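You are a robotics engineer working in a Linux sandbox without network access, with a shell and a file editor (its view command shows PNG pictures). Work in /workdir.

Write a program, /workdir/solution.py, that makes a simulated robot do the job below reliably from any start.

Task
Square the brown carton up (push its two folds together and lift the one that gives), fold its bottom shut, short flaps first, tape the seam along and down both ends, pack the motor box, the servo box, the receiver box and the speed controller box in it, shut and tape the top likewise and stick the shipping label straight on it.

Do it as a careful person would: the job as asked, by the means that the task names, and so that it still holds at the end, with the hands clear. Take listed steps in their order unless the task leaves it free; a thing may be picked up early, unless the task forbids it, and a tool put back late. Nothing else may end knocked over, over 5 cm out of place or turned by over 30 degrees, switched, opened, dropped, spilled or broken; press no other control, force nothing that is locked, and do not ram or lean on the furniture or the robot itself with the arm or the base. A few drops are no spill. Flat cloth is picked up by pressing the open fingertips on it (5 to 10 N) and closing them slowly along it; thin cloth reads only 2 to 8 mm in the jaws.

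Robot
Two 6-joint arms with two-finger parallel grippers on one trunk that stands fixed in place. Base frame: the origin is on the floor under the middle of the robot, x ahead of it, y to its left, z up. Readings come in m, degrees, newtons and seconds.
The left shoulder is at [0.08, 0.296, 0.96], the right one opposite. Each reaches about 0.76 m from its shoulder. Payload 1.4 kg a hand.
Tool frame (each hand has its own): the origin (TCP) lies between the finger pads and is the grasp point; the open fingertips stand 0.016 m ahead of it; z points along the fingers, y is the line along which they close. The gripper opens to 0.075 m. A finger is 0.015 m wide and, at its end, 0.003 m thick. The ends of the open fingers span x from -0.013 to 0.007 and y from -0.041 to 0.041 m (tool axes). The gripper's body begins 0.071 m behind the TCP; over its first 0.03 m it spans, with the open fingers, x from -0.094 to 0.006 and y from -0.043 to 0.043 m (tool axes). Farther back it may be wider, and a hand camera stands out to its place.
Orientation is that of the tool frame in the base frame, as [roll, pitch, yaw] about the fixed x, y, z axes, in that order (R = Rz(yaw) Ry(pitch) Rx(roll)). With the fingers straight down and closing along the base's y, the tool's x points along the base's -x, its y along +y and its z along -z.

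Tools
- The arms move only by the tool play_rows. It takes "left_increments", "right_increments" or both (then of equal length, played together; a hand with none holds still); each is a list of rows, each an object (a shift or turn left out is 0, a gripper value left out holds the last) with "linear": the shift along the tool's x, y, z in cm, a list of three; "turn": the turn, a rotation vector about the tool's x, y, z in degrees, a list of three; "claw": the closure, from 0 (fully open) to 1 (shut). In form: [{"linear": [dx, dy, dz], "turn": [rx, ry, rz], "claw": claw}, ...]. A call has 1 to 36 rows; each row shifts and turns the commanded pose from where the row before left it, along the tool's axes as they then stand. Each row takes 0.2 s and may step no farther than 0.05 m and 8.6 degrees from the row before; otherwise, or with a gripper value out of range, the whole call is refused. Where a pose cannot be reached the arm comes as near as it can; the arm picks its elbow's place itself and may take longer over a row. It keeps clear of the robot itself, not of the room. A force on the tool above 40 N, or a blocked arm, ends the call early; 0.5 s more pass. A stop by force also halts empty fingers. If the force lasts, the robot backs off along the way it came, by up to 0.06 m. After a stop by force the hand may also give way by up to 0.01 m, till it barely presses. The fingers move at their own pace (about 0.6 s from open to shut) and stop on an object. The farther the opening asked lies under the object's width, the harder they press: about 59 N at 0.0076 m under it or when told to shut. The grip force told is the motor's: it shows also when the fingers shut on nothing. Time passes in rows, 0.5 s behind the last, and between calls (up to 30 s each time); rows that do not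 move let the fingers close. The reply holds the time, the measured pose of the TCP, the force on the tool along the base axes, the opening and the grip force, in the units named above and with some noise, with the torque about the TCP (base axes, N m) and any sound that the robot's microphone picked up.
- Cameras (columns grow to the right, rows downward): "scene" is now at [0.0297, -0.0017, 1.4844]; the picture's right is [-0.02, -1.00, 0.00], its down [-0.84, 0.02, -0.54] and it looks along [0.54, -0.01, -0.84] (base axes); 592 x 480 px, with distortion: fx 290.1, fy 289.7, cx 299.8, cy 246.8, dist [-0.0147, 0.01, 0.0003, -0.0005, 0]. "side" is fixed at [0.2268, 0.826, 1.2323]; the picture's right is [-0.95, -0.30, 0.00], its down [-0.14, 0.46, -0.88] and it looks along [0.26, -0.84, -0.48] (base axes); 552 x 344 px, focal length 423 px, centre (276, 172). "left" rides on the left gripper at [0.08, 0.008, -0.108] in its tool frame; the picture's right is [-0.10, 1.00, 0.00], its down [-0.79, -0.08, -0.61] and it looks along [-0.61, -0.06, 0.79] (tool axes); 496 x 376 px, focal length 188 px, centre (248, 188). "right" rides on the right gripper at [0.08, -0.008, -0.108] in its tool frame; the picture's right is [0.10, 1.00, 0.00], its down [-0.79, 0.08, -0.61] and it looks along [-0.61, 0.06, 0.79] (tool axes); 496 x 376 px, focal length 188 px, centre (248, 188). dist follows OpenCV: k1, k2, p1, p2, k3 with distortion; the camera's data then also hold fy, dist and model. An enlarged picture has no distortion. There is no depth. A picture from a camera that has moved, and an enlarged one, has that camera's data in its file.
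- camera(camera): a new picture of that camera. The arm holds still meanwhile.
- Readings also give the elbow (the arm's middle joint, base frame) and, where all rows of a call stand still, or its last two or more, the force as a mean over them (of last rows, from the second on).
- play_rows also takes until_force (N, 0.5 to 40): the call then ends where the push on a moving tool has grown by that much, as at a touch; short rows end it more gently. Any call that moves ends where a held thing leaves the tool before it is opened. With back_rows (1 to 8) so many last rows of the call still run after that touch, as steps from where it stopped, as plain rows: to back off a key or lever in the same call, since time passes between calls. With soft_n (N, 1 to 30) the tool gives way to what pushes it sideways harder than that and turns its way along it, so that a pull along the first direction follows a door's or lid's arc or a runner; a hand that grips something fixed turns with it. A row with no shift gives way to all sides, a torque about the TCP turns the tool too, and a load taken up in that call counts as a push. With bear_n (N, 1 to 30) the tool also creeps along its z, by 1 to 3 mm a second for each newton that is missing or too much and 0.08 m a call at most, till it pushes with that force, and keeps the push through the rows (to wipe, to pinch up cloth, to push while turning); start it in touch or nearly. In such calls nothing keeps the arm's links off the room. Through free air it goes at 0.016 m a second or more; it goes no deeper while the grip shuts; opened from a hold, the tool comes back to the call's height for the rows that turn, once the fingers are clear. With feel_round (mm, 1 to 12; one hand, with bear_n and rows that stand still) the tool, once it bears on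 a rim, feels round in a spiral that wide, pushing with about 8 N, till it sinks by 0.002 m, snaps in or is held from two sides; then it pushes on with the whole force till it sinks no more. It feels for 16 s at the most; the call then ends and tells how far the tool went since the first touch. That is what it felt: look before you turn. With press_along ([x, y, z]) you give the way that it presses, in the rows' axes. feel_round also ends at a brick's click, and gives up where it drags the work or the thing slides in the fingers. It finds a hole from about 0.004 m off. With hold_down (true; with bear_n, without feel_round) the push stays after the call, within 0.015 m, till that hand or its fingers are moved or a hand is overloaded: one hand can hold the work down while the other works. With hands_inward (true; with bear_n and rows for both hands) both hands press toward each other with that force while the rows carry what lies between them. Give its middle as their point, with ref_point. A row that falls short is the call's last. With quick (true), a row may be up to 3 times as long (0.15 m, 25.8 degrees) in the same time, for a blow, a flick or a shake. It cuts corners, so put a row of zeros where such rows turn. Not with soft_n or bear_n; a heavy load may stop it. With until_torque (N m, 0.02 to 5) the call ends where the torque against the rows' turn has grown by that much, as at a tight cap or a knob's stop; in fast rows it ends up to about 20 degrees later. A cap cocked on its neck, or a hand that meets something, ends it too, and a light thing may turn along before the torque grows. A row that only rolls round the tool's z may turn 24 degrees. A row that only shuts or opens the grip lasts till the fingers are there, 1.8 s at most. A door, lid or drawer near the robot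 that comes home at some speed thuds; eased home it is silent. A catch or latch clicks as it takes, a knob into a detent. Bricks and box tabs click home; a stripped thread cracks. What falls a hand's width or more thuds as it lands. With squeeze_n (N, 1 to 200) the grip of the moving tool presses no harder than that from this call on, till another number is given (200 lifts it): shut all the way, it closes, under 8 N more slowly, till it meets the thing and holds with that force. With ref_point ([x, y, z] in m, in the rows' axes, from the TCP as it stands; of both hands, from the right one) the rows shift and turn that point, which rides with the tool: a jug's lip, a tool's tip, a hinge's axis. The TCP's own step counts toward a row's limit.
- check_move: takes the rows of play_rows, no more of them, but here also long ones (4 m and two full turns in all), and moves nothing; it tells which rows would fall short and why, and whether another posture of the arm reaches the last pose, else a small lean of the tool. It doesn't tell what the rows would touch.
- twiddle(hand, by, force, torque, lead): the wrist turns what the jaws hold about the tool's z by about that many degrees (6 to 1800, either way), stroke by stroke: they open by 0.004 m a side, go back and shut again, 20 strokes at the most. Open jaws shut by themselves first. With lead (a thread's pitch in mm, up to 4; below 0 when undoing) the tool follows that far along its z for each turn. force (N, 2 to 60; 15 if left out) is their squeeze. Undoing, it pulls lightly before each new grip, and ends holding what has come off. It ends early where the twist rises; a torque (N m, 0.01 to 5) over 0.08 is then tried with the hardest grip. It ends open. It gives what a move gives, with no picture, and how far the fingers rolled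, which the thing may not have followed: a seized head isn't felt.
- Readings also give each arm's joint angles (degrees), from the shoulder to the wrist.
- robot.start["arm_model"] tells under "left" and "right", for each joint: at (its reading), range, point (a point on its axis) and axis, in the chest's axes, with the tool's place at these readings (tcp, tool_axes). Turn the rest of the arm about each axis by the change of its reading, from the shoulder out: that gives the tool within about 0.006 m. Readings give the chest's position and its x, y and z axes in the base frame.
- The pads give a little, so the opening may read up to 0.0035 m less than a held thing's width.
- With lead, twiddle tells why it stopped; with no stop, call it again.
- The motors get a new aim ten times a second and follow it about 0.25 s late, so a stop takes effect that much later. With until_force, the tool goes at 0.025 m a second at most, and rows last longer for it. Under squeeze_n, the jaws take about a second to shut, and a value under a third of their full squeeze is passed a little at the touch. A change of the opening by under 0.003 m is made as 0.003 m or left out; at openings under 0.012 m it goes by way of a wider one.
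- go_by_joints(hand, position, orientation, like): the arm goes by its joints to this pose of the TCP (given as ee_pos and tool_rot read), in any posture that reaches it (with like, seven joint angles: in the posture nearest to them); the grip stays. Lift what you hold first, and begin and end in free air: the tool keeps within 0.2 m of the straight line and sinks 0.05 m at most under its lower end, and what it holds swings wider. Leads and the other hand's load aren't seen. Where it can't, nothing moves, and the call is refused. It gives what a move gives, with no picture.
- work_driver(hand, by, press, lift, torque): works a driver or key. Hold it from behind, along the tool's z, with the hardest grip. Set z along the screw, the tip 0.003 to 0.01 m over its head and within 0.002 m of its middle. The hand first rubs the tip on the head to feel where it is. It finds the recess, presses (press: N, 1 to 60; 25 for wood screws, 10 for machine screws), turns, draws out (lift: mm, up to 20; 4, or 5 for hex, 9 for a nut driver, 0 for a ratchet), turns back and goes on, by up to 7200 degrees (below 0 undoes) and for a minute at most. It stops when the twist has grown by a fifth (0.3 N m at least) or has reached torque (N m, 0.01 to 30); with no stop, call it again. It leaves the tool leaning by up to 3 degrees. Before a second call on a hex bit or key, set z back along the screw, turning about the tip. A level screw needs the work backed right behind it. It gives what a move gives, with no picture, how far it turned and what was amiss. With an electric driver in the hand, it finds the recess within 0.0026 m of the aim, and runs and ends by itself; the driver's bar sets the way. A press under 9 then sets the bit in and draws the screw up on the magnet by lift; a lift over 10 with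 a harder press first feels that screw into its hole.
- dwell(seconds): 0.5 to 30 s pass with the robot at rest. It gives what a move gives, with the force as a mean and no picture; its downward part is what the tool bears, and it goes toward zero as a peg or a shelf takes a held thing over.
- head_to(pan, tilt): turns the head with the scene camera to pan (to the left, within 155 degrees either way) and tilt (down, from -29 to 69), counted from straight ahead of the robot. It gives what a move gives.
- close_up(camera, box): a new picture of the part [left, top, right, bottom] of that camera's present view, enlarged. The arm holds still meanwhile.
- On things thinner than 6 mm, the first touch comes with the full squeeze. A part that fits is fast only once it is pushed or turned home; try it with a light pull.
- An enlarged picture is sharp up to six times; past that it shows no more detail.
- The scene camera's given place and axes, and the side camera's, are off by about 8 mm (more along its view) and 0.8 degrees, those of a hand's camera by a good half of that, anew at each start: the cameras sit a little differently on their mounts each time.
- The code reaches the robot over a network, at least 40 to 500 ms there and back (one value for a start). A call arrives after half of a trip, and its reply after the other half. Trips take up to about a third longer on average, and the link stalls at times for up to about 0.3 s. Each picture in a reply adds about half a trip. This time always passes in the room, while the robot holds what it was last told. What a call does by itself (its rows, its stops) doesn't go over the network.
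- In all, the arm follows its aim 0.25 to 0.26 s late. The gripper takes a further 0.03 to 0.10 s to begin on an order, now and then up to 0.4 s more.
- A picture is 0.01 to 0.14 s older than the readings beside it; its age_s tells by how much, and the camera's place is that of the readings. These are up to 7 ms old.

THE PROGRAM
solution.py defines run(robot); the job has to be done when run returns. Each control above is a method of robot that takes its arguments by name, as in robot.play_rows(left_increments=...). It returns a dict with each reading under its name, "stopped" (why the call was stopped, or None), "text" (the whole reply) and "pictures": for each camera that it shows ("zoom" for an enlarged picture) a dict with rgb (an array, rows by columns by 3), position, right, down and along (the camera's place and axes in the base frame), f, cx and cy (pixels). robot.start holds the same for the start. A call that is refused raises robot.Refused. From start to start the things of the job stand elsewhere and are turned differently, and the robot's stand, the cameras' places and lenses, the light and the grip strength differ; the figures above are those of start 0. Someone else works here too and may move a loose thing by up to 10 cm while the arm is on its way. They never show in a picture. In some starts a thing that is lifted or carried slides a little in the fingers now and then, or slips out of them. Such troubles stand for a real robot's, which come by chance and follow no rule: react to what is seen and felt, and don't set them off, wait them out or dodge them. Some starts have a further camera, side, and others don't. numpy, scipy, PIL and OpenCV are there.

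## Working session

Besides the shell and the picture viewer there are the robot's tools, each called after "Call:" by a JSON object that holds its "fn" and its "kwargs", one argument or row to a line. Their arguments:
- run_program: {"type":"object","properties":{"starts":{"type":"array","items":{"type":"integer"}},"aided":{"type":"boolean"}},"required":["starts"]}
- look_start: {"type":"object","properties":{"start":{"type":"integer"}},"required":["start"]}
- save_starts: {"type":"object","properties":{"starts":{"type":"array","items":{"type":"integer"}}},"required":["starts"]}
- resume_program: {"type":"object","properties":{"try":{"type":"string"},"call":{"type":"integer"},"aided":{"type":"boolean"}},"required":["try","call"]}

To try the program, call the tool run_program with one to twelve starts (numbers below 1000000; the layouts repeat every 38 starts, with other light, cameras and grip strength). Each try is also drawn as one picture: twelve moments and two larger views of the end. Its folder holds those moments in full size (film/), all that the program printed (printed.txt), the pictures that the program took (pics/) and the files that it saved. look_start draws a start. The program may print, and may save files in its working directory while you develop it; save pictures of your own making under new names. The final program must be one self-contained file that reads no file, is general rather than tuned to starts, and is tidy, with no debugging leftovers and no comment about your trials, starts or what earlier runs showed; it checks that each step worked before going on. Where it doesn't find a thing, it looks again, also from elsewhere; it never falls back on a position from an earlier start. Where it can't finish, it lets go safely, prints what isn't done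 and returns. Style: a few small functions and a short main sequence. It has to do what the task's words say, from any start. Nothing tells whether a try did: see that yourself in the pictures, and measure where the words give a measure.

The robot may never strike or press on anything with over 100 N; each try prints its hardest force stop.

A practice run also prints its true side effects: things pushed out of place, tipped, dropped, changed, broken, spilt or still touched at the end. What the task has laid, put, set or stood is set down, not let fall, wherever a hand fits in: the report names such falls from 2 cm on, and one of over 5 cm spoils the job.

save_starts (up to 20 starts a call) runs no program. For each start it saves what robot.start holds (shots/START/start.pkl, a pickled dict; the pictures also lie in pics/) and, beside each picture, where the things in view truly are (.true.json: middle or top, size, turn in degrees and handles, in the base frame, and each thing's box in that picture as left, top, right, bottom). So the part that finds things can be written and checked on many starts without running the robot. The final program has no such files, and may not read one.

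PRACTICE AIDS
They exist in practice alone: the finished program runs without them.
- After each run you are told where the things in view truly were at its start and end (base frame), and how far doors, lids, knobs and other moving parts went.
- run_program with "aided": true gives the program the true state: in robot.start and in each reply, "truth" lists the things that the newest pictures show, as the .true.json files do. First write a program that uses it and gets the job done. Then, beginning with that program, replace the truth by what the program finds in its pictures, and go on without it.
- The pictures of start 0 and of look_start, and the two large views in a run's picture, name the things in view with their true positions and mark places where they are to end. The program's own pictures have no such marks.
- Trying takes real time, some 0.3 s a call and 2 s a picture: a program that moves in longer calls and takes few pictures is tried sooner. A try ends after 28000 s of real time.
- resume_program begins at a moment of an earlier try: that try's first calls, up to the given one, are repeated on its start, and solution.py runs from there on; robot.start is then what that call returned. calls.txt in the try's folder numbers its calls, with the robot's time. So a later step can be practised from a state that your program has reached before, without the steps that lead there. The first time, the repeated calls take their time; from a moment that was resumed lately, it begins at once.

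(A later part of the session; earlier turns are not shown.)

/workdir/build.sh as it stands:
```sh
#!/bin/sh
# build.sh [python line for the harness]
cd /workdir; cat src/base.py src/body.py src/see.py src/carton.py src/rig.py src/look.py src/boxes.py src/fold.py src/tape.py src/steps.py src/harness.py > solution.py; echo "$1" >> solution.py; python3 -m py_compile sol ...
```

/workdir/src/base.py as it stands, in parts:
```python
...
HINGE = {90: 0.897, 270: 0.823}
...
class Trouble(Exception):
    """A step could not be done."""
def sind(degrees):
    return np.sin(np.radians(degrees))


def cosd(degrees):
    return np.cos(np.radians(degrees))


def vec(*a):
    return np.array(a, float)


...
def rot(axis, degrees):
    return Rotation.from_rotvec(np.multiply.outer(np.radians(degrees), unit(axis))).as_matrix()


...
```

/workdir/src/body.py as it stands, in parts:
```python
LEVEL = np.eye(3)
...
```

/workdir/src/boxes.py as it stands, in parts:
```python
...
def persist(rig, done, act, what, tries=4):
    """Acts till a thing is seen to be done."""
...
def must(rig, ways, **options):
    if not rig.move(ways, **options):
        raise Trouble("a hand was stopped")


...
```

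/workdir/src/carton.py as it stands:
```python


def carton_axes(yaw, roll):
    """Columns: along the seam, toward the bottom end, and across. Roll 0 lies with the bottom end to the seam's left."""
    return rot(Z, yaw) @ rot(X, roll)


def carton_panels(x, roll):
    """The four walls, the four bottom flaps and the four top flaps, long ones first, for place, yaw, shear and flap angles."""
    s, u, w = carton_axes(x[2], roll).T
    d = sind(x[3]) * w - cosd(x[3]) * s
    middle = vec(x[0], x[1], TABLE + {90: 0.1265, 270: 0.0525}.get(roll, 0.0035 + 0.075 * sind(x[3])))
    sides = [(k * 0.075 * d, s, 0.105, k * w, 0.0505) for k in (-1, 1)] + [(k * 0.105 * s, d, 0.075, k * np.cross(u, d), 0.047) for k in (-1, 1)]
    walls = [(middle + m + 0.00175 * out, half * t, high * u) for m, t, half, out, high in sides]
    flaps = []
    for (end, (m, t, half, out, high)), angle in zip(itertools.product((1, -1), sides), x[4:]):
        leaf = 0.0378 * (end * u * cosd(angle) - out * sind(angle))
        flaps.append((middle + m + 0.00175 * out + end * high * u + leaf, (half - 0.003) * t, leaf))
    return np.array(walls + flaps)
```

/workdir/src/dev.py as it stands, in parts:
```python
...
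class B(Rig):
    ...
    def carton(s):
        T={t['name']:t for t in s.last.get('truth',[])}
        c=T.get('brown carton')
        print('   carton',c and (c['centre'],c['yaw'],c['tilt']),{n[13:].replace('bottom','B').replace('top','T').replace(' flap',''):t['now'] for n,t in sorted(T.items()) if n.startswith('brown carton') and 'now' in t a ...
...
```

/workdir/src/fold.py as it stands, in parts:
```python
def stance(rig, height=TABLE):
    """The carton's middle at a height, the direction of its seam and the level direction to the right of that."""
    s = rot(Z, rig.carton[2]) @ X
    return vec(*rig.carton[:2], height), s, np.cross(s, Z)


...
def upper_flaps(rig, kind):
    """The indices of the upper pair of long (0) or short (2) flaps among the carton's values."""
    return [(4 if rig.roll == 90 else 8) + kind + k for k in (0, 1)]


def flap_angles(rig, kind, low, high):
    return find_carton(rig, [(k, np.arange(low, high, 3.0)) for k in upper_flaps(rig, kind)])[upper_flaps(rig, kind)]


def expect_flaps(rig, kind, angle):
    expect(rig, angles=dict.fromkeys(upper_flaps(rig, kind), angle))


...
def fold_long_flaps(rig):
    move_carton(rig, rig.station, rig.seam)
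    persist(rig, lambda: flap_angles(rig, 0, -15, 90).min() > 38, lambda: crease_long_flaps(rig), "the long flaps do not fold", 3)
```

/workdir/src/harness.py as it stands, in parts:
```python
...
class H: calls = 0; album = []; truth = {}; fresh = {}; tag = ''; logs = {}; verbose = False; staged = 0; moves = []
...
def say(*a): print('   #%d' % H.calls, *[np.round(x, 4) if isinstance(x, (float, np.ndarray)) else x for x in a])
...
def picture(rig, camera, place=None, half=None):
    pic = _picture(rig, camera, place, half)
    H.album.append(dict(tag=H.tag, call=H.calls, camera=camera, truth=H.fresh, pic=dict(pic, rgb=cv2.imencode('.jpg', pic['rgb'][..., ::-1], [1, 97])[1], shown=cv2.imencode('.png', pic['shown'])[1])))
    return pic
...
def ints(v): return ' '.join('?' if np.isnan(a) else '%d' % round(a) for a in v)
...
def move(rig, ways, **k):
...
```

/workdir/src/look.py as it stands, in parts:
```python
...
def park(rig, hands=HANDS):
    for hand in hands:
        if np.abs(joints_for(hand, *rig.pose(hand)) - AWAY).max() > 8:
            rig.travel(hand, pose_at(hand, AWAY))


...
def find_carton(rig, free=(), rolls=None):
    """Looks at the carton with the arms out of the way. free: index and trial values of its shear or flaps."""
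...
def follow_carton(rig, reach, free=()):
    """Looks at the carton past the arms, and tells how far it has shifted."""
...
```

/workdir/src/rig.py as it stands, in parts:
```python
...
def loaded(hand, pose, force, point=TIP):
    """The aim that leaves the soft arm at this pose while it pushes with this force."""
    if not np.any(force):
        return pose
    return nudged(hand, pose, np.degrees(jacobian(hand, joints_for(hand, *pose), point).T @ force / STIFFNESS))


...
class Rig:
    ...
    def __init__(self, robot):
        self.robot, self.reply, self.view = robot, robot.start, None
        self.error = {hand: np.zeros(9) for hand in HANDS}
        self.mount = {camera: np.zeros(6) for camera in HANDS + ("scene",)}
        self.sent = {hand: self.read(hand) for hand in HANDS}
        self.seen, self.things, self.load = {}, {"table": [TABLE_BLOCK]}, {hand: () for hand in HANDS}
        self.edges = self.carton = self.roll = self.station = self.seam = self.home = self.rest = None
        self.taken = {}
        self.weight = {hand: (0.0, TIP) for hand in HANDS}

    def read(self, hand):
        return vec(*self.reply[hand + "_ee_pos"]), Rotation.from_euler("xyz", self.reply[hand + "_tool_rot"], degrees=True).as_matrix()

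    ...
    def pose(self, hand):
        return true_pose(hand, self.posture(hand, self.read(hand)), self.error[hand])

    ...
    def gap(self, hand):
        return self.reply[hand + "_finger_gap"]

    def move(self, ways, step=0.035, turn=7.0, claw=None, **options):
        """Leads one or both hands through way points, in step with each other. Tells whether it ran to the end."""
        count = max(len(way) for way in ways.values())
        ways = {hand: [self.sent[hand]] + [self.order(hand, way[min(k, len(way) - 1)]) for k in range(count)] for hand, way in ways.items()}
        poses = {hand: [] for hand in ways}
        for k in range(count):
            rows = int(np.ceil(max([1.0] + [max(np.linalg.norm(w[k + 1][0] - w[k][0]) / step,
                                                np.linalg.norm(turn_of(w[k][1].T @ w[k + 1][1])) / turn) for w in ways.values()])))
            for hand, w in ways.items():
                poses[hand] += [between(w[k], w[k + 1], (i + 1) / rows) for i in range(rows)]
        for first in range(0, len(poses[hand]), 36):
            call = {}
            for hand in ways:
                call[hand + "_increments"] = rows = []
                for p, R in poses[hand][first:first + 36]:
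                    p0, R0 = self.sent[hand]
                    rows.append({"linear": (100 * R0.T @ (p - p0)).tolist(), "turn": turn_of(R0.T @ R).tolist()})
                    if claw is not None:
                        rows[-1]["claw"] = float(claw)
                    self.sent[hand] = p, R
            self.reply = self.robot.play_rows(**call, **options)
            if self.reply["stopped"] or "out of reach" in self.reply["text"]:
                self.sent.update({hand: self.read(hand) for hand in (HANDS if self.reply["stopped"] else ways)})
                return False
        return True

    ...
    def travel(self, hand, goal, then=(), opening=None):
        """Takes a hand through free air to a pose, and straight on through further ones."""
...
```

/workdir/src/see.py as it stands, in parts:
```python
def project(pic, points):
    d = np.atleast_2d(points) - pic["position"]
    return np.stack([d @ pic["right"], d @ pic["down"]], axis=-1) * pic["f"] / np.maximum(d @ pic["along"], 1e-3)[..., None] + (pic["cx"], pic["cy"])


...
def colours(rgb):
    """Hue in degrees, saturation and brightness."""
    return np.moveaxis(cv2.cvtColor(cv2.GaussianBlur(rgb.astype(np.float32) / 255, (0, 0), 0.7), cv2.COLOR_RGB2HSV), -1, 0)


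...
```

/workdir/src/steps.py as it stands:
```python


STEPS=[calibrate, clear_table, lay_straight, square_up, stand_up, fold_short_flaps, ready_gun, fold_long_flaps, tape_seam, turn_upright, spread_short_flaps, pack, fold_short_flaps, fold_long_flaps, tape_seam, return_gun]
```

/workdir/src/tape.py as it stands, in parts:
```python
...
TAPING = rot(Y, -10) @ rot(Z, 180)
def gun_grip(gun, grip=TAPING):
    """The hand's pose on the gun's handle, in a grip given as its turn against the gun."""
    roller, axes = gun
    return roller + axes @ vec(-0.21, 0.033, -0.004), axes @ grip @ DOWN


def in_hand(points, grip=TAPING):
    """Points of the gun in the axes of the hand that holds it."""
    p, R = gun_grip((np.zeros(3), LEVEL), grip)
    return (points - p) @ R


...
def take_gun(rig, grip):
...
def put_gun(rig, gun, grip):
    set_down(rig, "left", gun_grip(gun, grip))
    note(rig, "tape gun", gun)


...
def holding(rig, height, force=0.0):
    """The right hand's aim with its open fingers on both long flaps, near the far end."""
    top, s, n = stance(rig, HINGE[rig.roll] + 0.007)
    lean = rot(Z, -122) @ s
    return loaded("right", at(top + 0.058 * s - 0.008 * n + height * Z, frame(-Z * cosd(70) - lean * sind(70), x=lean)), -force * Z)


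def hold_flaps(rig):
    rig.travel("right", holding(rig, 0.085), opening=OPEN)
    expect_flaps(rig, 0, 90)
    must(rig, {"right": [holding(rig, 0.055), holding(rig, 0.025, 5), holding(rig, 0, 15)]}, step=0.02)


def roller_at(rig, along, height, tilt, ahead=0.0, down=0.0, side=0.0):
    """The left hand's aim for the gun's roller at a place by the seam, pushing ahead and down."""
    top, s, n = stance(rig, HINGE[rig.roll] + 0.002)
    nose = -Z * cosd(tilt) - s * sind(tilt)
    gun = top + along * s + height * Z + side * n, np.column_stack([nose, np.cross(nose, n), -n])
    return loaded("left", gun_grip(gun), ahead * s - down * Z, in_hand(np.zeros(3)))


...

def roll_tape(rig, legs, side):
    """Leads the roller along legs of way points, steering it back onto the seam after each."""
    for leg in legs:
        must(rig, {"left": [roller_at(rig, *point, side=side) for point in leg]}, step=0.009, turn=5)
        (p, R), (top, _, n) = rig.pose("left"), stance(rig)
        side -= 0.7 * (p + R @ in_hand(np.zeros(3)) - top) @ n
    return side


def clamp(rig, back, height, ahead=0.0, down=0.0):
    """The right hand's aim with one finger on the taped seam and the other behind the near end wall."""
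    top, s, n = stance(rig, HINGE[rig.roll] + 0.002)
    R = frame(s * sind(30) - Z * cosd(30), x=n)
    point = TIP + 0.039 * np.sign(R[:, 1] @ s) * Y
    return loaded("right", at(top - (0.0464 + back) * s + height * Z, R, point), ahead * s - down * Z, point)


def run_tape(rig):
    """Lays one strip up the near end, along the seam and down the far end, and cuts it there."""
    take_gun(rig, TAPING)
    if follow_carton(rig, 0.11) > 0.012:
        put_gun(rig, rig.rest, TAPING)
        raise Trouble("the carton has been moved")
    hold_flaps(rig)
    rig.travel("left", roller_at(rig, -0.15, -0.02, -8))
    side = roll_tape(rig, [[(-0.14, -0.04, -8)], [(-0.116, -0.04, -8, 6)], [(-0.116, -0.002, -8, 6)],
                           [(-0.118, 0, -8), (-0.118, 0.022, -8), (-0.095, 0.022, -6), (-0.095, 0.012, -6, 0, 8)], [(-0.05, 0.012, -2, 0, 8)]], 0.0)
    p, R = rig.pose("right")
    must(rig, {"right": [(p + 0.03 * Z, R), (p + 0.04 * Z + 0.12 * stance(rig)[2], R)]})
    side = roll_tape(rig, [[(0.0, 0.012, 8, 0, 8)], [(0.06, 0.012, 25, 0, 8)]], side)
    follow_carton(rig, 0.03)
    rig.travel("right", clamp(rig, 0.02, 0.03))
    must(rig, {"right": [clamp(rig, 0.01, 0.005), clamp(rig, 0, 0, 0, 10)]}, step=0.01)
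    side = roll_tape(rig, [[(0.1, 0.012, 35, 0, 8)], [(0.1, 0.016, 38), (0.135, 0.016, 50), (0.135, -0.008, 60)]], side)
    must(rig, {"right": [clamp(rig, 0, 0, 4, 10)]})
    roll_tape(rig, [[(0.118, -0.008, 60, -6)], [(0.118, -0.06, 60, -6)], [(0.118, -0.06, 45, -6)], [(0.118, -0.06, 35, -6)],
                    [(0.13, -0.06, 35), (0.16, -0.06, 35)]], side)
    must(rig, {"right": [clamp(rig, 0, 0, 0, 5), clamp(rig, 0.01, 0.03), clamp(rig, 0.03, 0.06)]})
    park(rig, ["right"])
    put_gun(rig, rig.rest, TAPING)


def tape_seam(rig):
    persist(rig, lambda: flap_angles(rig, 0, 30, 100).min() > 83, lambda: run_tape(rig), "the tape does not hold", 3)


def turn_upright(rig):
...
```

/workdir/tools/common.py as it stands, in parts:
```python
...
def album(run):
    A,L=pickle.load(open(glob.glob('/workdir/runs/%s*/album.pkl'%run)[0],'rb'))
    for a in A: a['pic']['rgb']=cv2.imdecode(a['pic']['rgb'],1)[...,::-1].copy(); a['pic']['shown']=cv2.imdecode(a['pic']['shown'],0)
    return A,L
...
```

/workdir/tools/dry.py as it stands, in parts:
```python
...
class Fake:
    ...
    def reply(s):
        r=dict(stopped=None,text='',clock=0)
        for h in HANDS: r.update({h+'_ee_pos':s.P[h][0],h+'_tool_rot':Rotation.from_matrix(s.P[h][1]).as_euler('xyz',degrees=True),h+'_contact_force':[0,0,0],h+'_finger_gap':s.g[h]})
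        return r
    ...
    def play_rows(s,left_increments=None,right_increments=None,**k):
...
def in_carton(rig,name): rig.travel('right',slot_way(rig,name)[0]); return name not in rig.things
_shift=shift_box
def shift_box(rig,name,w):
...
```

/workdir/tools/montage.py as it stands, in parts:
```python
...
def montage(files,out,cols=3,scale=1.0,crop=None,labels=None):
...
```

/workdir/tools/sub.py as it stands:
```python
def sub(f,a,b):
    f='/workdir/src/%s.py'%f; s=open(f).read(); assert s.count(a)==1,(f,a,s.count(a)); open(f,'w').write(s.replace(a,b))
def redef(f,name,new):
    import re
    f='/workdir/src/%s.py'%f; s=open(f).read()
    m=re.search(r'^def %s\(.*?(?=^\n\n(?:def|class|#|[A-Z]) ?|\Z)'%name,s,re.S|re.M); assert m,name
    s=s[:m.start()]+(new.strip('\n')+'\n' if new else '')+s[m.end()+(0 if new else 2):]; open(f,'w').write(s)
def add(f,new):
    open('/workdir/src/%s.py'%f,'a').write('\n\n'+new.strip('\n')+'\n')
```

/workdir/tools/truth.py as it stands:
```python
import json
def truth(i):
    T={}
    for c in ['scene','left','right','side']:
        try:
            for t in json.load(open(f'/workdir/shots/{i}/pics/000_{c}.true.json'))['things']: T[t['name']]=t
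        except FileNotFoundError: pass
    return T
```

```bash
cd /workdir && python3 - <<'E'
exec(open('/workdir/tools/sub.py').read())
sub('rig','''            self.reply = self.robot.play_rows(**call, **options)
''','''            self.reply = self.robot.play_rows(**call, **options)
            self.heard += "".join(self.reply["text"].partition("heard:")[2].splitlines()[:1])
''')
sub('rig',"        self.taken = {}","        self.taken, self.heard = {}, \"\"")
redef('tape','roller_at','''
def roller_at(rig, along, height, tilt, ahead=0.0, down=0.0):
    """The left hand's aim for the gun's roller at a place by the seam, pushing ahead and down."""
    top, s, n = stance(rig, HINGE[rig.roll] + 0.002)
    nose = -Z * cosd(tilt) - s * sind(tilt)
    gun = top + along * s + height * Z, np.column_stack([nose, np.cross(nose, n), -n])
    return loaded("left", gun_grip(gun), ahead * s - down * Z, in_hand(np.zeros(3)))
''')
redef('tape','roll_tape','''
def roller_place(rig):
    """Where the roller is, along and across the seam."""
    (p, R), (top, s, n) = rig.pose("left"), stance(rig)
    return (p + R @ in_hand(np.zeros(3)) - top) @ np.column_stack([s, n])


def roll_tape(rig, shift, *legs):
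    """Leads the roller along legs of way points, shifted along and across the seam, and steers it back onto the seam after each."""
    _, s, n = stance(rig)
    for leg in legs:
        rig.move({"left": [(p + shift[0] * s + shift[1] * n, R) for p, R in [roller_at(rig, *point) for point in leg]]}, step=0.009, turn=5)
        shift[1] -= np.clip(0.7 * roller_place(rig)[1], -0.008, 0.008)
''')
redef('tape','run_tape','''
def start_strip(rig, shift):
    """Rolls the tape up the near end and onto the held flaps. Tells whether it has taken."""
    rig.travel("left", roller_at(rig, -0.15, -0.02, -8))
    rig.heard = ""
    roll_tape(rig, shift, [(-0.14, -0.04, -8)], [(-0.116, -0.04, -8, 6)])
    shift[0] = np.clip(roller_place(rig)[0] + 0.12, -0.01, 0.025)
    roll_tape(rig, shift, [(-0.12, -0.04, -8, 5), (-0.12, -0.002, -8, 5)],
              [(-0.12, 0.012, -8, 4), (-0.114, 0.024, -8, 2), (-0.092, 0.024, -6), (-0.09, 0.012, -6, 0, 2)],
              [(-0.088, 0.012, -6, 0, 8)], [(-0.055, 0.012, -2, 0, 8)])
    return "rip" in rig.heard and "snap" not in rig.heard


def finish_strip(rig, shift):
    """Rolls the tape along the seam and down the far end, where the blade cuts it as the gun is tilted."""
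    p, R = rig.pose("right")
    must(rig, {"right": [(p + 0.03 * Z, R), (p + 0.04 * Z + 0.12 * stance(rig)[2], R)]})
    shift[0] *= 0.6
    roll_tape(rig, shift, [(-0.005, 0.012, 8, 0, 8)], [(0.055, 0.012, 25, 0, 8)])
    follow_carton(rig, 0.03)
    rig.travel("right", clamp(rig, 0.02, 0.03))
    rig.move({"right": [clamp(rig, 0.01, 0.005), clamp(rig, 0, 0, 0, 10)]}, step=0.01)
    roll_tape(rig, shift, [(0.095, 0.012, 35, 0, 8)], [(0.097, 0.016, 38), (0.132, 0.016, 50), (0.132, -0.008, 60)])
    rig.move({"right": [clamp(rig, 0, 0, 4, 10)]})
    roll_tape(rig, shift, [(0.118, -0.008, 60, -6)], [(0.118, -0.06, 60, -6)])
    for tilt in (45, 35, 28, 21):
        if "snap" not in rig.heard:
            roll_tape(rig, shift, [(0.118, -0.06, tilt, -6)])
    roll_tape(rig, shift, [(0.13, -0.06, 38), (0.16, -0.06, 38)])
    rig.move({"right": [clamp(rig, 0, 0, 0, 5), clamp(rig, 0.01, 0.03), clamp(rig, 0.03, 0.06)]})


def run_tape(rig):
    fold_long_flaps(rig)
    take_gun(rig, TAPING)
    if follow_carton(rig, 0.11) > 0.012:
        raise Trouble("the carton has been moved")
    hold_flaps(rig)
    shift = np.zeros(2)
    if start_strip(rig, shift):
        finish_strip(rig, shift)
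    else:
        rig.move({"left": [roller_at(rig, -0.06, 0.04, -4), roller_at(rig, -0.15, 0.04, -8)]}, step=0.02)
        rig.move({"right": [holding(rig, 0.03), holding(rig, 0.085)]})
        expect_flaps(rig, 0, 55)
    park(rig, ["right"])
    put_gun(rig, rig.rest, TAPING)
''')
redef('tape','tape_seam','''
def tape_seam(rig):
    persist(rig, lambda: flap_angles(rig, 0, -15, 100).min() > 80, lambda: run_tape(rig), "the tape does not hold", 3)
''')
s=open('/workdir/src/steps.py').read().replace("fold_long_flaps, tape_seam","fold_long_flaps, tape_seam"); open('/workdir/src/steps.py','w').write(s)
s=open('/workdir/tools/dry.py').read().replace("r=dict(stopped=None,text='',clock=0)","r=dict(stopped=None,text='heard: rip',clock=0)"); open('/workdir/tools/dry.py','w').write(s)
E
cat >> src/harness.py <<'E'
def r_roll(r, rig, shift, *legs):
    if H.verbose or globals().get('ROLLS'):
        (p, R), (top, s, n) = rig.pose('left'), stance(rig, HINGE[rig.roll] + 0.002); q = p + R @ in_hand(np.zeros(3)) - top; G = R @ gun_grip((np.zeros(3), LEVEL))[1].T
        say('roller', legs[-1][-1], 'at', ints(1000 * vec(q @ s, q @ n, q[2])), 'al', round(np.degrees(np.arctan2(-G[:, 0] @ s, -G[2, 0]))), 'shift', ints(1000 * shift), 'gap', round(1000 * rig.gap('left')))
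_roll = roll_tape
def roll_tape(rig, shift, *legs):
    for leg in legs: _roll(rig, shift, leg); r_roll(None, rig, shift, leg)
E
LIM=0.006 python3 tools/dry.py 0 2 | cut -c1-300; ./build.sh "RESUME=(85,0,8); ROLLS=1"
```

```text
0 calls 314 cpu 14 4 lay_strai:fixed 5(lay_straight/drag_flat) tape_seam:arms 4(start_strip/roll_tape) tape_seam:arms 3(start_strip/roll_tape)
2 calls 320 cpu 16 5 clear_tab:motor  5(release/grip) square_up:feeder 6(square_up/push_folds) tape_seam:arms 5(start_strip/roll_tape) tape_seam:arms 4(start_strip/roll_tape)
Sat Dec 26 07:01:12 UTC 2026
```

Call:
{"fn": "resume_program", "kwargs": {
  "try": "runs/085_start0",
  "call": 262,
  "aided": true
}}

```text
start 0: the program ran to its end; ended at 1138 s after 153 calls; force stops 0; side effects: none; picture: runs/086_start0/film.png
truly, at the start (base frame, m): brown carton middle [0.41, 0.22, 0.722], turned -4.0 degrees; motor box middle [0.406, 0.032, 0.739], turned -177.0 degrees; brown carton inside top [0.407, 0.175, 0.798], turned -4.0 degrees; servo box middle [0.434, -0.137, 0.735], turned -73.0 degrees; receiver box middle [0.612, -0.155, 0.732], turned -17.0 degrees; speed controller box middle [0.387, -0.302, 0.734], turned 140.0 degrees; shipping label middle [0.557, 0.403, 0.795], turned -95.0 degrees; brown carton left wall middle [0.38, 0.222, 0.728], turned to 2.0 degrees (shut 90.0, open 0.0); brown carton left top flap middle [0.387, 0.307, 0.728], turned to 0.0 degrees (shut 90.0, open 0.0); brown carton left bottom flap middle [0.374, 0.137, 0.728], turned to 0.0 degrees (shut 90.0, open 0.0); hexacopter third motor middle [0.462, -0.669, 1.048], turned to -0.0 degrees (shut 0.0, open 360.0); brown carton front top flap middle [0.417, 0.308, 0.722], turned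 to 0.0 degrees (shut 90.0, open 0.0); brown carton front bottom flap middle [0.404, 0.131, 0.722], turned to 0.0 degrees (shut 90.0, open 0.0); brown carton back wall middle [0.56, 0.208, 0.731], turned to 178.0 degrees (shut 90.0, open 0.0); brown carton back top flap middle [0.567, 0.297, 0.731], turned to 0.0 degrees (shut 90.0, open 0.0); brown carton back bottom flap middle [0.553, 0.12, 0.731], turned to 0.0 degrees (shut 90.0, open 0.0)
truly, at the end (base frame, m): brown carton middle [0.395, 0.132, 0.846], turned -141.0 degrees; motor box middle [0.338, -0.364, 0.739], turned 166.0 degrees; brown carton inside top [0.443, 0.073, 0.891], turned -141.0 degrees; servo box middle [0.424, -0.392, 0.735], turned 15.0 degrees; receiver box middle [0.612, -0.162, 0.732], turned -9.0 degrees; speed controller box middle [0.387, -0.302, 0.734], turned 140.0 degrees; shipping label middle [0.557, 0.403, 0.795], turned -95.0 degrees; red tape gun middle [0.336, 0.475, 0.749], turned 96.0 degrees; hexacopter third motor middle [0.462, -0.669, 1.048], turned to -0.0 degrees (shut 0.0, open 360.0)
truly, parts that move: brown carton left wall turns from 90 (shut) to 0 (open) degrees: 2 at the start, 2 to 92.4 on the way, 91 at the end; brown carton left top flap turns from 90 (shut) to 0 (open) degrees: 0 at the start, 0 to 0.2 on the way, 0.2 at the end; brown carton left bottom flap turns from 90 (shut) to 0 (open) degrees: 0 at the start, 0 to 100 on the way, 90 at the end; hexacopter third motor turns from 0 (shut) to 360 (open) degrees: -0 at the start, -0 to -0 on the way, -0 at the end; brown carton front top flap turns from 90 (shut) to 0 (open) degrees: 0 at the start, -5.6 to 2 on the way, -0.6 at the end; brown carton front bottom flap turns from 90 (shut) to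 0 (open) degrees: 0 at the start, -1.4 to 90.3 on the way, 90.3 at the end; brown carton back wall turns from 90 (shut) to 0 (open) degrees: 178 at the start, 87.6 to 178 on the way, 89 at the end; brown carton back top flap turns from 90 (shut) to 0 (open) degrees: 0 at the start, -0.1 to 7.9 on the way, 1.8 at the end
2, -6, 0, 2) at -72 3 12 al -6 shift 16 3 gap 22
   #283 roller (-0.088, 0.012, -6, 0, 8) at -73 0 10 al -6 shift 16 3 gap 22
   #284 tape_seam heard: rip
   #284 roller (-0.055, 0.012, -2, 0, 8) at -43 0 9 al -2 shift 16 3 gap 22
   #286 tape_seam heard: rip
   #286 roller (-0.005, 0.012, 8, 0, 8) at -2 -1 9 al 9 shift 10 4 gap 22
   #287 tape_seam heard: rip, rip
   #287 roller (0.055, 0.012, 25, 0, 8) at 63 -1 8 al 25 shift 10 4 gap 22
   #288 carton r90 435 104 38 92 |  s0.07 err -2 -2 1 -1 1 flaps 90 90 90 90 ? 1 ? ?
   #291 tape_seam heard: rip, rip
   #291 roller (0.095, 0.012, 35, 0, 8) at 121 3 2 al 32 shift 10 3 gap 22
   #292 roller (0.132, -0.008, 60) at 146 2 -11 al 59 shift 10 1 gap 22
   #294 tape_seam heard: rip
   #294 roller (0.118, -0.008, 60, -6) at 122 -4 3 al 62 shift 10 4 gap 22
   #295 roller (0.118, -0.06, 60, -6) at 117 10 -4 al 71 shift 10 -3 gap 22
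   #296 roller (0.118, -0.06, 45, -6) at 113 9 -5 al 54 shift 10 -9 gap 22
   #297 roller (0.118, -0.06, 35, -6) at 114 6 -7 al 41 shift 10 -13 gap 22
   #298 tape_seam heard: rip, snap
   #298 roller (0.118, -0.06, 28, -6) at 122 -5 -34 al 30 shift 10 -9 gap 22
   #299 roller (0.16, -0.06, 38) at 171 -9 -59 al 37 shift 10 -3 gap 22
   #307 note tape gun [0.338  0.4795 0.749 ] [-137.  330. -311.] 58
   #309 carton r90 443 108 38 90 | 30 60 s0.16 err 0 -1 1 0 ?
   #310 carton r90 443 108 38 90 |  s0.16 err 0 -1 1 0 ?
   #318 carton r90 414 99 39 90 |  s0.17 err -1 -1 1 0 ?
   #319 carton r90 415 99 39 90 | 30 60 s0.17 err 0 -1 1 0 ?
   #333 carton r90 423 90 39 90 | 33 60 s0.15 err -1 0 1 0 ?
   #347 carton r90 432 80 39 90 | 27 66 s0.15 err -1 -1 1 0 ?
   #361 carton r90 443 69 39 90 | 24 63 s0.15 err 0 -1 1 0 ?
once more, since the long flaps do not fold
   #362 carton r90 442 69 39 90 | 24 63 s0.15 err 0 -2 1 0 ?
   #363 carton r90 442 69 39 90 |  s0.16 err 0 -1 1 0 ?
   #371 carton r90 414 100 39 90 |  s0.11 err 0 0 1 0 ?
   #372 carton r90 414 99 39 90 | 30 60 s0.16 err 0 -1 1 0 ?
   #386 carton r90 424 91 39 90 | 33 60 s0.15 err -1 0 1 0 ?
   #400 carton r90 434 82 39 90 | 27 66 s0.15 err 0 0 1 0 ?
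   #414 carton r90 443 72 39 90 | 24 63 s0.15 err -1 0 1 0 ?
once more, since the long flaps do not fold
   #415 carton r90 443 72 39 90 | 24 63 s0.15 err 0 0 1 0 ?
FAILED in tape_seam call 415 File "solution.py", line 1694, in run | File "solution.py", line 1548, in tape_seam | File "solution.py", line 912, in persist | raise Trouble(what) | <run_path>.Trouble: the tape does not hold
```

```bash
cd /workdir && head -12 runs/086_start0/printed.txt | cut -c1-120; cat > /tmp/a.py <<'E'
exec(open('/workdir/tools/common.py').read())
A,L=album('086_start0')
montage([Image.fromarray(a['pic']['rgb']) for a in A if a['call'] in (263,288,309,318)],'v/b.png',2,1)
E
python3 /tmp/a.py
```

```text
   #263 carton r90 418 99 40 92 | 48 54 s0.17 err -2 -2 1 0 ?
   #264 carton r90 418 99 40 92 |  s0.17 err -1 -2 1 0 ?
   #265 carton r90 418 99 40 92 | 57 54 s0.17 err -1 -2 1 0 ?
   #266 note tape gun [0.3385 0.4661 0.749 ] [-0. -8.  0.] 0
   #268 handle 4 10 0 ('err', '2 -4 0', 0.1)
   #279 roller (-0.14, -0.04, -8) at -137 -2 -40 al -8 shift 0 1 gap 22
   #280 tape_seam heard: rip
   #280 roller (-0.116, -0.04, -8, 6) at -104 -2 -40 al -10 shift 0 3 gap 22
   #281 tape_seam heard: rip
   #281 roller (-0.12, -0.002, -8, 5) at -97 -3 -6 al -9 shift 16 5 gap 22
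   #282 tape_seam heard: rip
   #282 roller (-0.09, 0.012, -6, 0, 2) at -72 3 12 al -6 shift 16 3 gap 22
```

View /workdir/v/b.png

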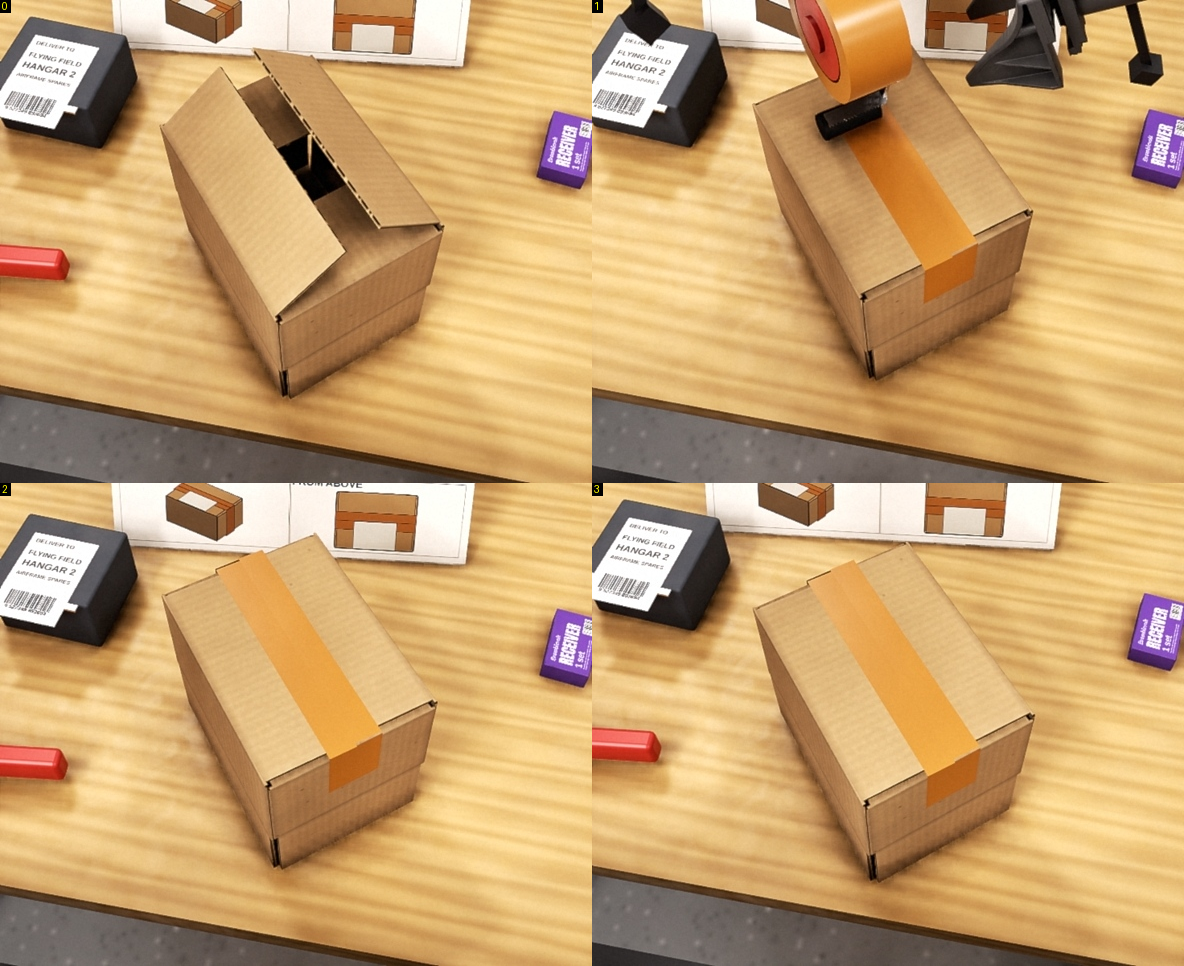

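```bash
cd /workdir && python3 - <<'E'
exec(open('/workdir/tools/sub.py').read())
redef('tape','roller_place','''
def roller_place(rig):
    """Where the roller is: along the seam, across it and over it."""
    (p, R), (top, s, n) = rig.pose("left"), stance(rig, HINGE[rig.roll] + 0.002)
    return (p + R @ in_hand(np.zeros(3)) - top) @ np.column_stack([s, n, Z])
''')
sub('tape','''    shift[0] *= 0.6
''','')
sub('tape','''    roll_tape(rig, shift, [(0.095, 0.012, 35, 0, 8)], [(0.097, 0.016, 38), (0.132, 0.016, 50), (0.132, -0.008, 60)])
    rig.move({"right": [clamp(rig, 0, 0, 4, 10)]})
    roll_tape(rig, shift, [(0.118, -0.008, 60, -6)], [(0.118, -0.06, 60, -6)])
    for tilt in (45, 35, 28, 21):
        if "snap" not in rig.heard:
            roll_tape(rig, shift, [(0.118, -0.06, tilt, -6)])
    roll_tape(rig, shift, [(0.13, -0.06, 38), (0.16, -0.06, 38)])
''','''    roll_tape(rig, shift, [(0.075, 0.012, 40, 0, 5), (0.085, 0.012, 55, 0, 2)])
    level = roller_place(rig)[2]
    for along in np.arange(0.1, 0.16, 0.006):
        roll_tape(rig, shift, [(along, level - 0.024, 60)])
        if roller_place(rig)[2] < level - 0.014:
            break
    shift[0] = roller_place(rig)[0] - 0.12
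    rig.move({"right": [clamp(rig, 0, 0, 4, 10)]})
    roll_tape(rig, shift, [(0.12, -0.022, 60), (0.12, -0.03, 60, -3)], [(0.12, -0.058, 60, -5)])
    for tilt in (45, 35, 28, 21):
        if "snap" not in rig.heard:
            roll_tape(rig, shift, [(0.12, -0.058, tilt, -5)])
    roll_tape(rig, shift, [(0.13, -0.058, 38), (0.155, -0.058, 38)])
''')
redef('tape','tape_seam','''
def taped(rig):
    """Whether the seam and the near end below it are of a fuller colour than the card beside them."""
    find_carton(rig)
    top, s, n = stance(rig, HINGE[rig.roll] + 0.002)
    pic = rig.picture("scene", top, 0.2)
    line = np.array([top + along * s for along in np.linspace(-0.095, 0.095, 12)] + [top - 0.109 * s - depth * Z for depth in (0.012, 0.022)])

    def fullness(side):
        u, v = project(pic, line + side * n).astype(int).T
        return colours(pic["rgb"])[1][v, u]
    bare = np.minimum(fullness(-0.055), fullness(0.055))
    return (np.minimum(fullness(-0.005), fullness(0.005)) > bare + 0.12).sum() >= len(line) - 1


def tape_seam(rig):
    persist(rig, lambda: taped(rig), lambda: run_tape(rig), "the tape does not hold", 3)
''')
s=open('/workdir/tools/dry.py').read().replace("_shift=shift_box","def taped(rig): return rig.carton[upper_flaps(rig,0)].min()>85\n_shift=shift_box"); open('/workdir/tools/dry.py','w').write(s)
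E
cat > /tmp/a.py <<'E'
exec(open('/workdir/tools/common.py').read())
A,L=album('086_start0')
for a in A:
  if a['call'] in (263,309,318):
    x=a['fit']; s=rot(Z,x[2])@X; n=np.cross(s,Z); top=vec(*x[:2],0.899); pic=a['pic']
    line = np.array([top + along * s for along in np.linspace(-0.095, 0.095, 12)] + [top - 0.109 * s - depth * Z for depth in (0.012, 0.022)])
    for side in (-0.055,-0.005,0.005,0.055):
        u, v = project(pic, line + side * n).astype(int).T; print(a['call'],side,colours(pic["rgb"])[1][v, u].round(2))
E
python3 /tmp/a.py; ./build.sh "RESUME=(85,0,8); ROLLS=1"
```

```text
263 -0.055 [0.34 0.38 0.39 0.42 0.43 0.45 0.44 0.46 0.48 0.48 0.48 0.49 0.55 0.58]
263 -0.005 [0.54 0.36 0.37 0.35 0.38 0.37 0.38 0.38 0.4  0.39 0.4  0.4  0.57 0.58]
263 0.005 [0.5  0.6  0.64 0.62 0.42 0.87 0.44 0.85 0.63 0.62 0.62 0.6  0.59 0.58]
263 0.055 [0.56 0.47 0.5  0.49 0.5  0.51 0.52 0.52 0.52 0.51 0.51 0.5  0.57 0.58]
309 -0.055 [0.39 0.4  0.41 0.41 0.42 0.44 0.44 0.46 0.45 0.45 0.46 0.45 0.55 0.58]
309 -0.005 [0.71 0.71 0.71 0.7  0.69 0.68 0.66 0.66 0.65 0.64 0.63 0.62 0.86 0.86]
309 0.005 [0.71 0.71 0.71 0.7  0.69 0.68 0.66 0.65 0.64 0.64 0.63 0.63 0.85 0.86]
309 0.055 [0.39 0.4  0.41 0.41 0.43 0.44 0.44 0.45 0.43 0.44 0.45 0.44 0.58 0.59]
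318 -0.055 [0.36 0.4  0.4  0.4  0.42 0.44 0.43 0.45 0.45 0.45 0.46 0.46 0.54 0.56]
318 -0.005 [0.7  0.71 0.7  0.71 0.7  0.69 0.67 0.65 0.63 0.62 0.61 0.59 0.86 0.85]
318 0.005 [0.7  0.71 0.71 0.7  0.7  0.69 0.67 0.66 0.64 0.62 0.61 0.6  0.86 0.85]
318 0.055 [0.39 0.4  0.4  0.41 0.43 0.43 0.43 0.45 0.43 0.44 0.45 0.44 0.59 0.58]
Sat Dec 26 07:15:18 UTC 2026
```

Call:
{"fn": "resume_program", "kwargs": {
  "try": "runs/085_start0",
  "call": 262,
  "aided": true
}}

```text
start 0: the program ran to its end; ended at 731 s after 46 calls; force stops 0; side effects: none; picture: runs/087_start0/film.png
truly, at the start (base frame, m): brown carton middle [0.41, 0.22, 0.722], turned -4.0 degrees; motor box middle [0.406, 0.032, 0.739], turned -177.0 degrees; brown carton inside top [0.407, 0.175, 0.798], turned -4.0 degrees; servo box middle [0.434, -0.137, 0.735], turned -73.0 degrees; receiver box middle [0.612, -0.155, 0.732], turned -17.0 degrees; speed controller box middle [0.387, -0.302, 0.734], turned 140.0 degrees; shipping label middle [0.557, 0.403, 0.795], turned -95.0 degrees; brown carton left wall middle [0.38, 0.222, 0.728], turned to 2.0 degrees (shut 90.0, open 0.0); brown carton left top flap middle [0.387, 0.307, 0.728], turned to 0.0 degrees (shut 90.0, open 0.0); brown carton left bottom flap middle [0.374, 0.137, 0.728], turned to 0.0 degrees (shut 90.0, open 0.0); hexacopter third motor middle [0.462, -0.669, 1.048], turned to -0.0 degrees (shut 0.0, open 360.0); brown carton front top flap middle [0.417, 0.308, 0.722], turned to 0.0 degrees (shut 90.0, open 0.0); brown carton front bottom flap middle [0.404, 0.131, 0.722], turned to 0.0 degrees (shut 90.0, open 0.0); brown carton back wall middle [0.56, 0.208, 0.731], turned to 178.0 degrees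 (shut 90.0, open 0.0); brown carton back top flap middle [0.567, 0.297, 0.731], turned to 0.0 degrees (shut 90.0, open 0.0); brown carton back bottom flap middle [0.553, 0.12, 0.731], turned to 0.0 degrees (shut 90.0, open 0.0)
truly, at the end (base frame, m): brown carton middle [0.57, 0.02, 0.846], turned -161.0 degrees; motor box middle [0.338, -0.364, 0.739], turned 166.0 degrees; brown carton inside top [0.595, -0.052, 0.891], turned -161.0 degrees; servo box middle [0.424, -0.392, 0.735], turned 15.0 degrees; receiver box middle [0.615, -0.169, 0.732], turned -3.0 degrees; speed controller box middle [0.387, -0.302, 0.734], turned 140.0 degrees; shipping label middle [0.557, 0.403, 0.795], turned -95.0 degrees; red tape gun middle [0.336, 0.478, 0.749], turned 96.0 degrees; hexacopter third motor middle [0.462, -0.669, 1.048], turned to -0.0 degrees (shut 0.0, open 360.0)
truly, parts that move: brown carton left wall turns from 90 (shut) to 0 (open) degrees: 2 at the start, 2 to 91.9 on the way, 87.4 at the end; brown carton left top flap turns from 90 (shut) to 0 (open) degrees: 0 at the start, 0 to 0.2 on the way, 0.2 at the end; brown carton left bottom flap turns from 90 (shut) to 0 (open) degrees: 0 at the start, 0 to 89.6 on the way, 88.8 at the end; hexacopter third motor turns from 0 (shut) to 360 (open) degrees: -0 at the start, -0 to -0 on the way, -0 at the end; brown carton front top flap turns from 90 (shut) to 0 (open) degrees: 0 at the start, 0 to 1.4 on the way, 0.7 at the end; brown carton front bottom flap turns from 90 (shut) to 0 (open) degrees: 0 at the start, 0 to 75.2 on the way, 51.2 at the end; brown carton back wall turns from 90 (shut) to 0 (open) degrees: 178 at the start, 88.1 to 178 on the way, 92.6 at the end; brown carton back top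 flap turns from 90 (shut) to 0 (open) degrees: 0 at the start, 0 to 1.8 on the way, 1.8 at the end
   #263 carton r90 418 99 40 92 |  s0.17 err -2 -2 1 0 ?
   #265 carton r90 418 99 40 92 |  s0.17 err -1 -2 1 0 ?
   #266 carton r90 418 99 40 92 | 57 54 s0.17 err -1 -2 1 0 ?
   #267 note tape gun [0.3386 0.4662 0.749 ] [-0. -8.  0.] 0
   #269 handle 3 9 0 ('err', '1 -4 0', -0.9)
   #280 roller (-0.14, -0.04, -8) at -137 -3 -40 al -8 shift 0 2 gap 22
   #281 tape_seam heard: rip
   #281 roller (-0.116, -0.04, -8, 6) at -112 -1 -41 al -9 shift 0 3 gap 22
   #282 tape_seam heard: rip
   #282 roller (-0.12, -0.002, -8, 5) at -112 -1 -7 al -8 shift 8 3 gap 22
   #283 roller (-0.09, 0.012, -6, 0, 2) at -107 3 7 al -2 shift 8 1 gap 22
   #284 roller (-0.088, 0.012, -6, 0, 8) at -114 -13 -7 al 0 shift 8 9 gap 22
   #285 roller (-0.055, 0.012, -2, 0, 8) at -112 -40 -29 al 9 shift 8 17 gap 22
   #286 tape_seam heard: snap
   #287 roller (-0.005, 0.012, 8, 0, 8) at -13 -19 -18 al 12 shift 8 25 gap 22
   #288 roller (0.055, 0.012, 25, 0, 8) at 60 10 -6 al 26 shift 8 19 gap 22
   #289 carton r90 409 125 27 92 |  s-0.04 err -224 69 -1 22 5 flaps 51 53 89 89 ? ? 0 ?
   #292 roller (0.085, 0.012, 55, 0, 2) at 105 22 1 al 52 shift 8 11 gap 22
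   #293 roller (0.1, -0.023212901932565845, 60) at 112 11 -27 al 59 shift 8 3 gap 22
   #295 roller (0.12, -0.03, 60, -3) at 96 -6 -19 al 64 shift -8 7 gap 22
   #296 roller (0.12, -0.058, 60, -5) at 84 -8 -39 al 66 shift -8 12 gap 22
   #297 roller (0.155, -0.058, 38) at 150 13 -59 al 37 shift -8 4 gap 22
   #305 note tape gun [0.338  0.4795 0.749 ] [-147.  345. -294.] 62
   #307 carton r90 447 99 21 84 |  s-0.02 err -143 153 1 2 ?
   #308 carton r90 395 64 -2 90 |  s0.02 err -173 120 1 -21 ?
FAILED in tape_seam call 308 File "solution.py", line 1567, in <lambda> | File "solution.py", line 1554, in taped | File "solution.py", line 774, in find_carton | raise Trouble("the carton does not stand as it should") | <run_path>.Trouble: the carton does not stand as it should
```

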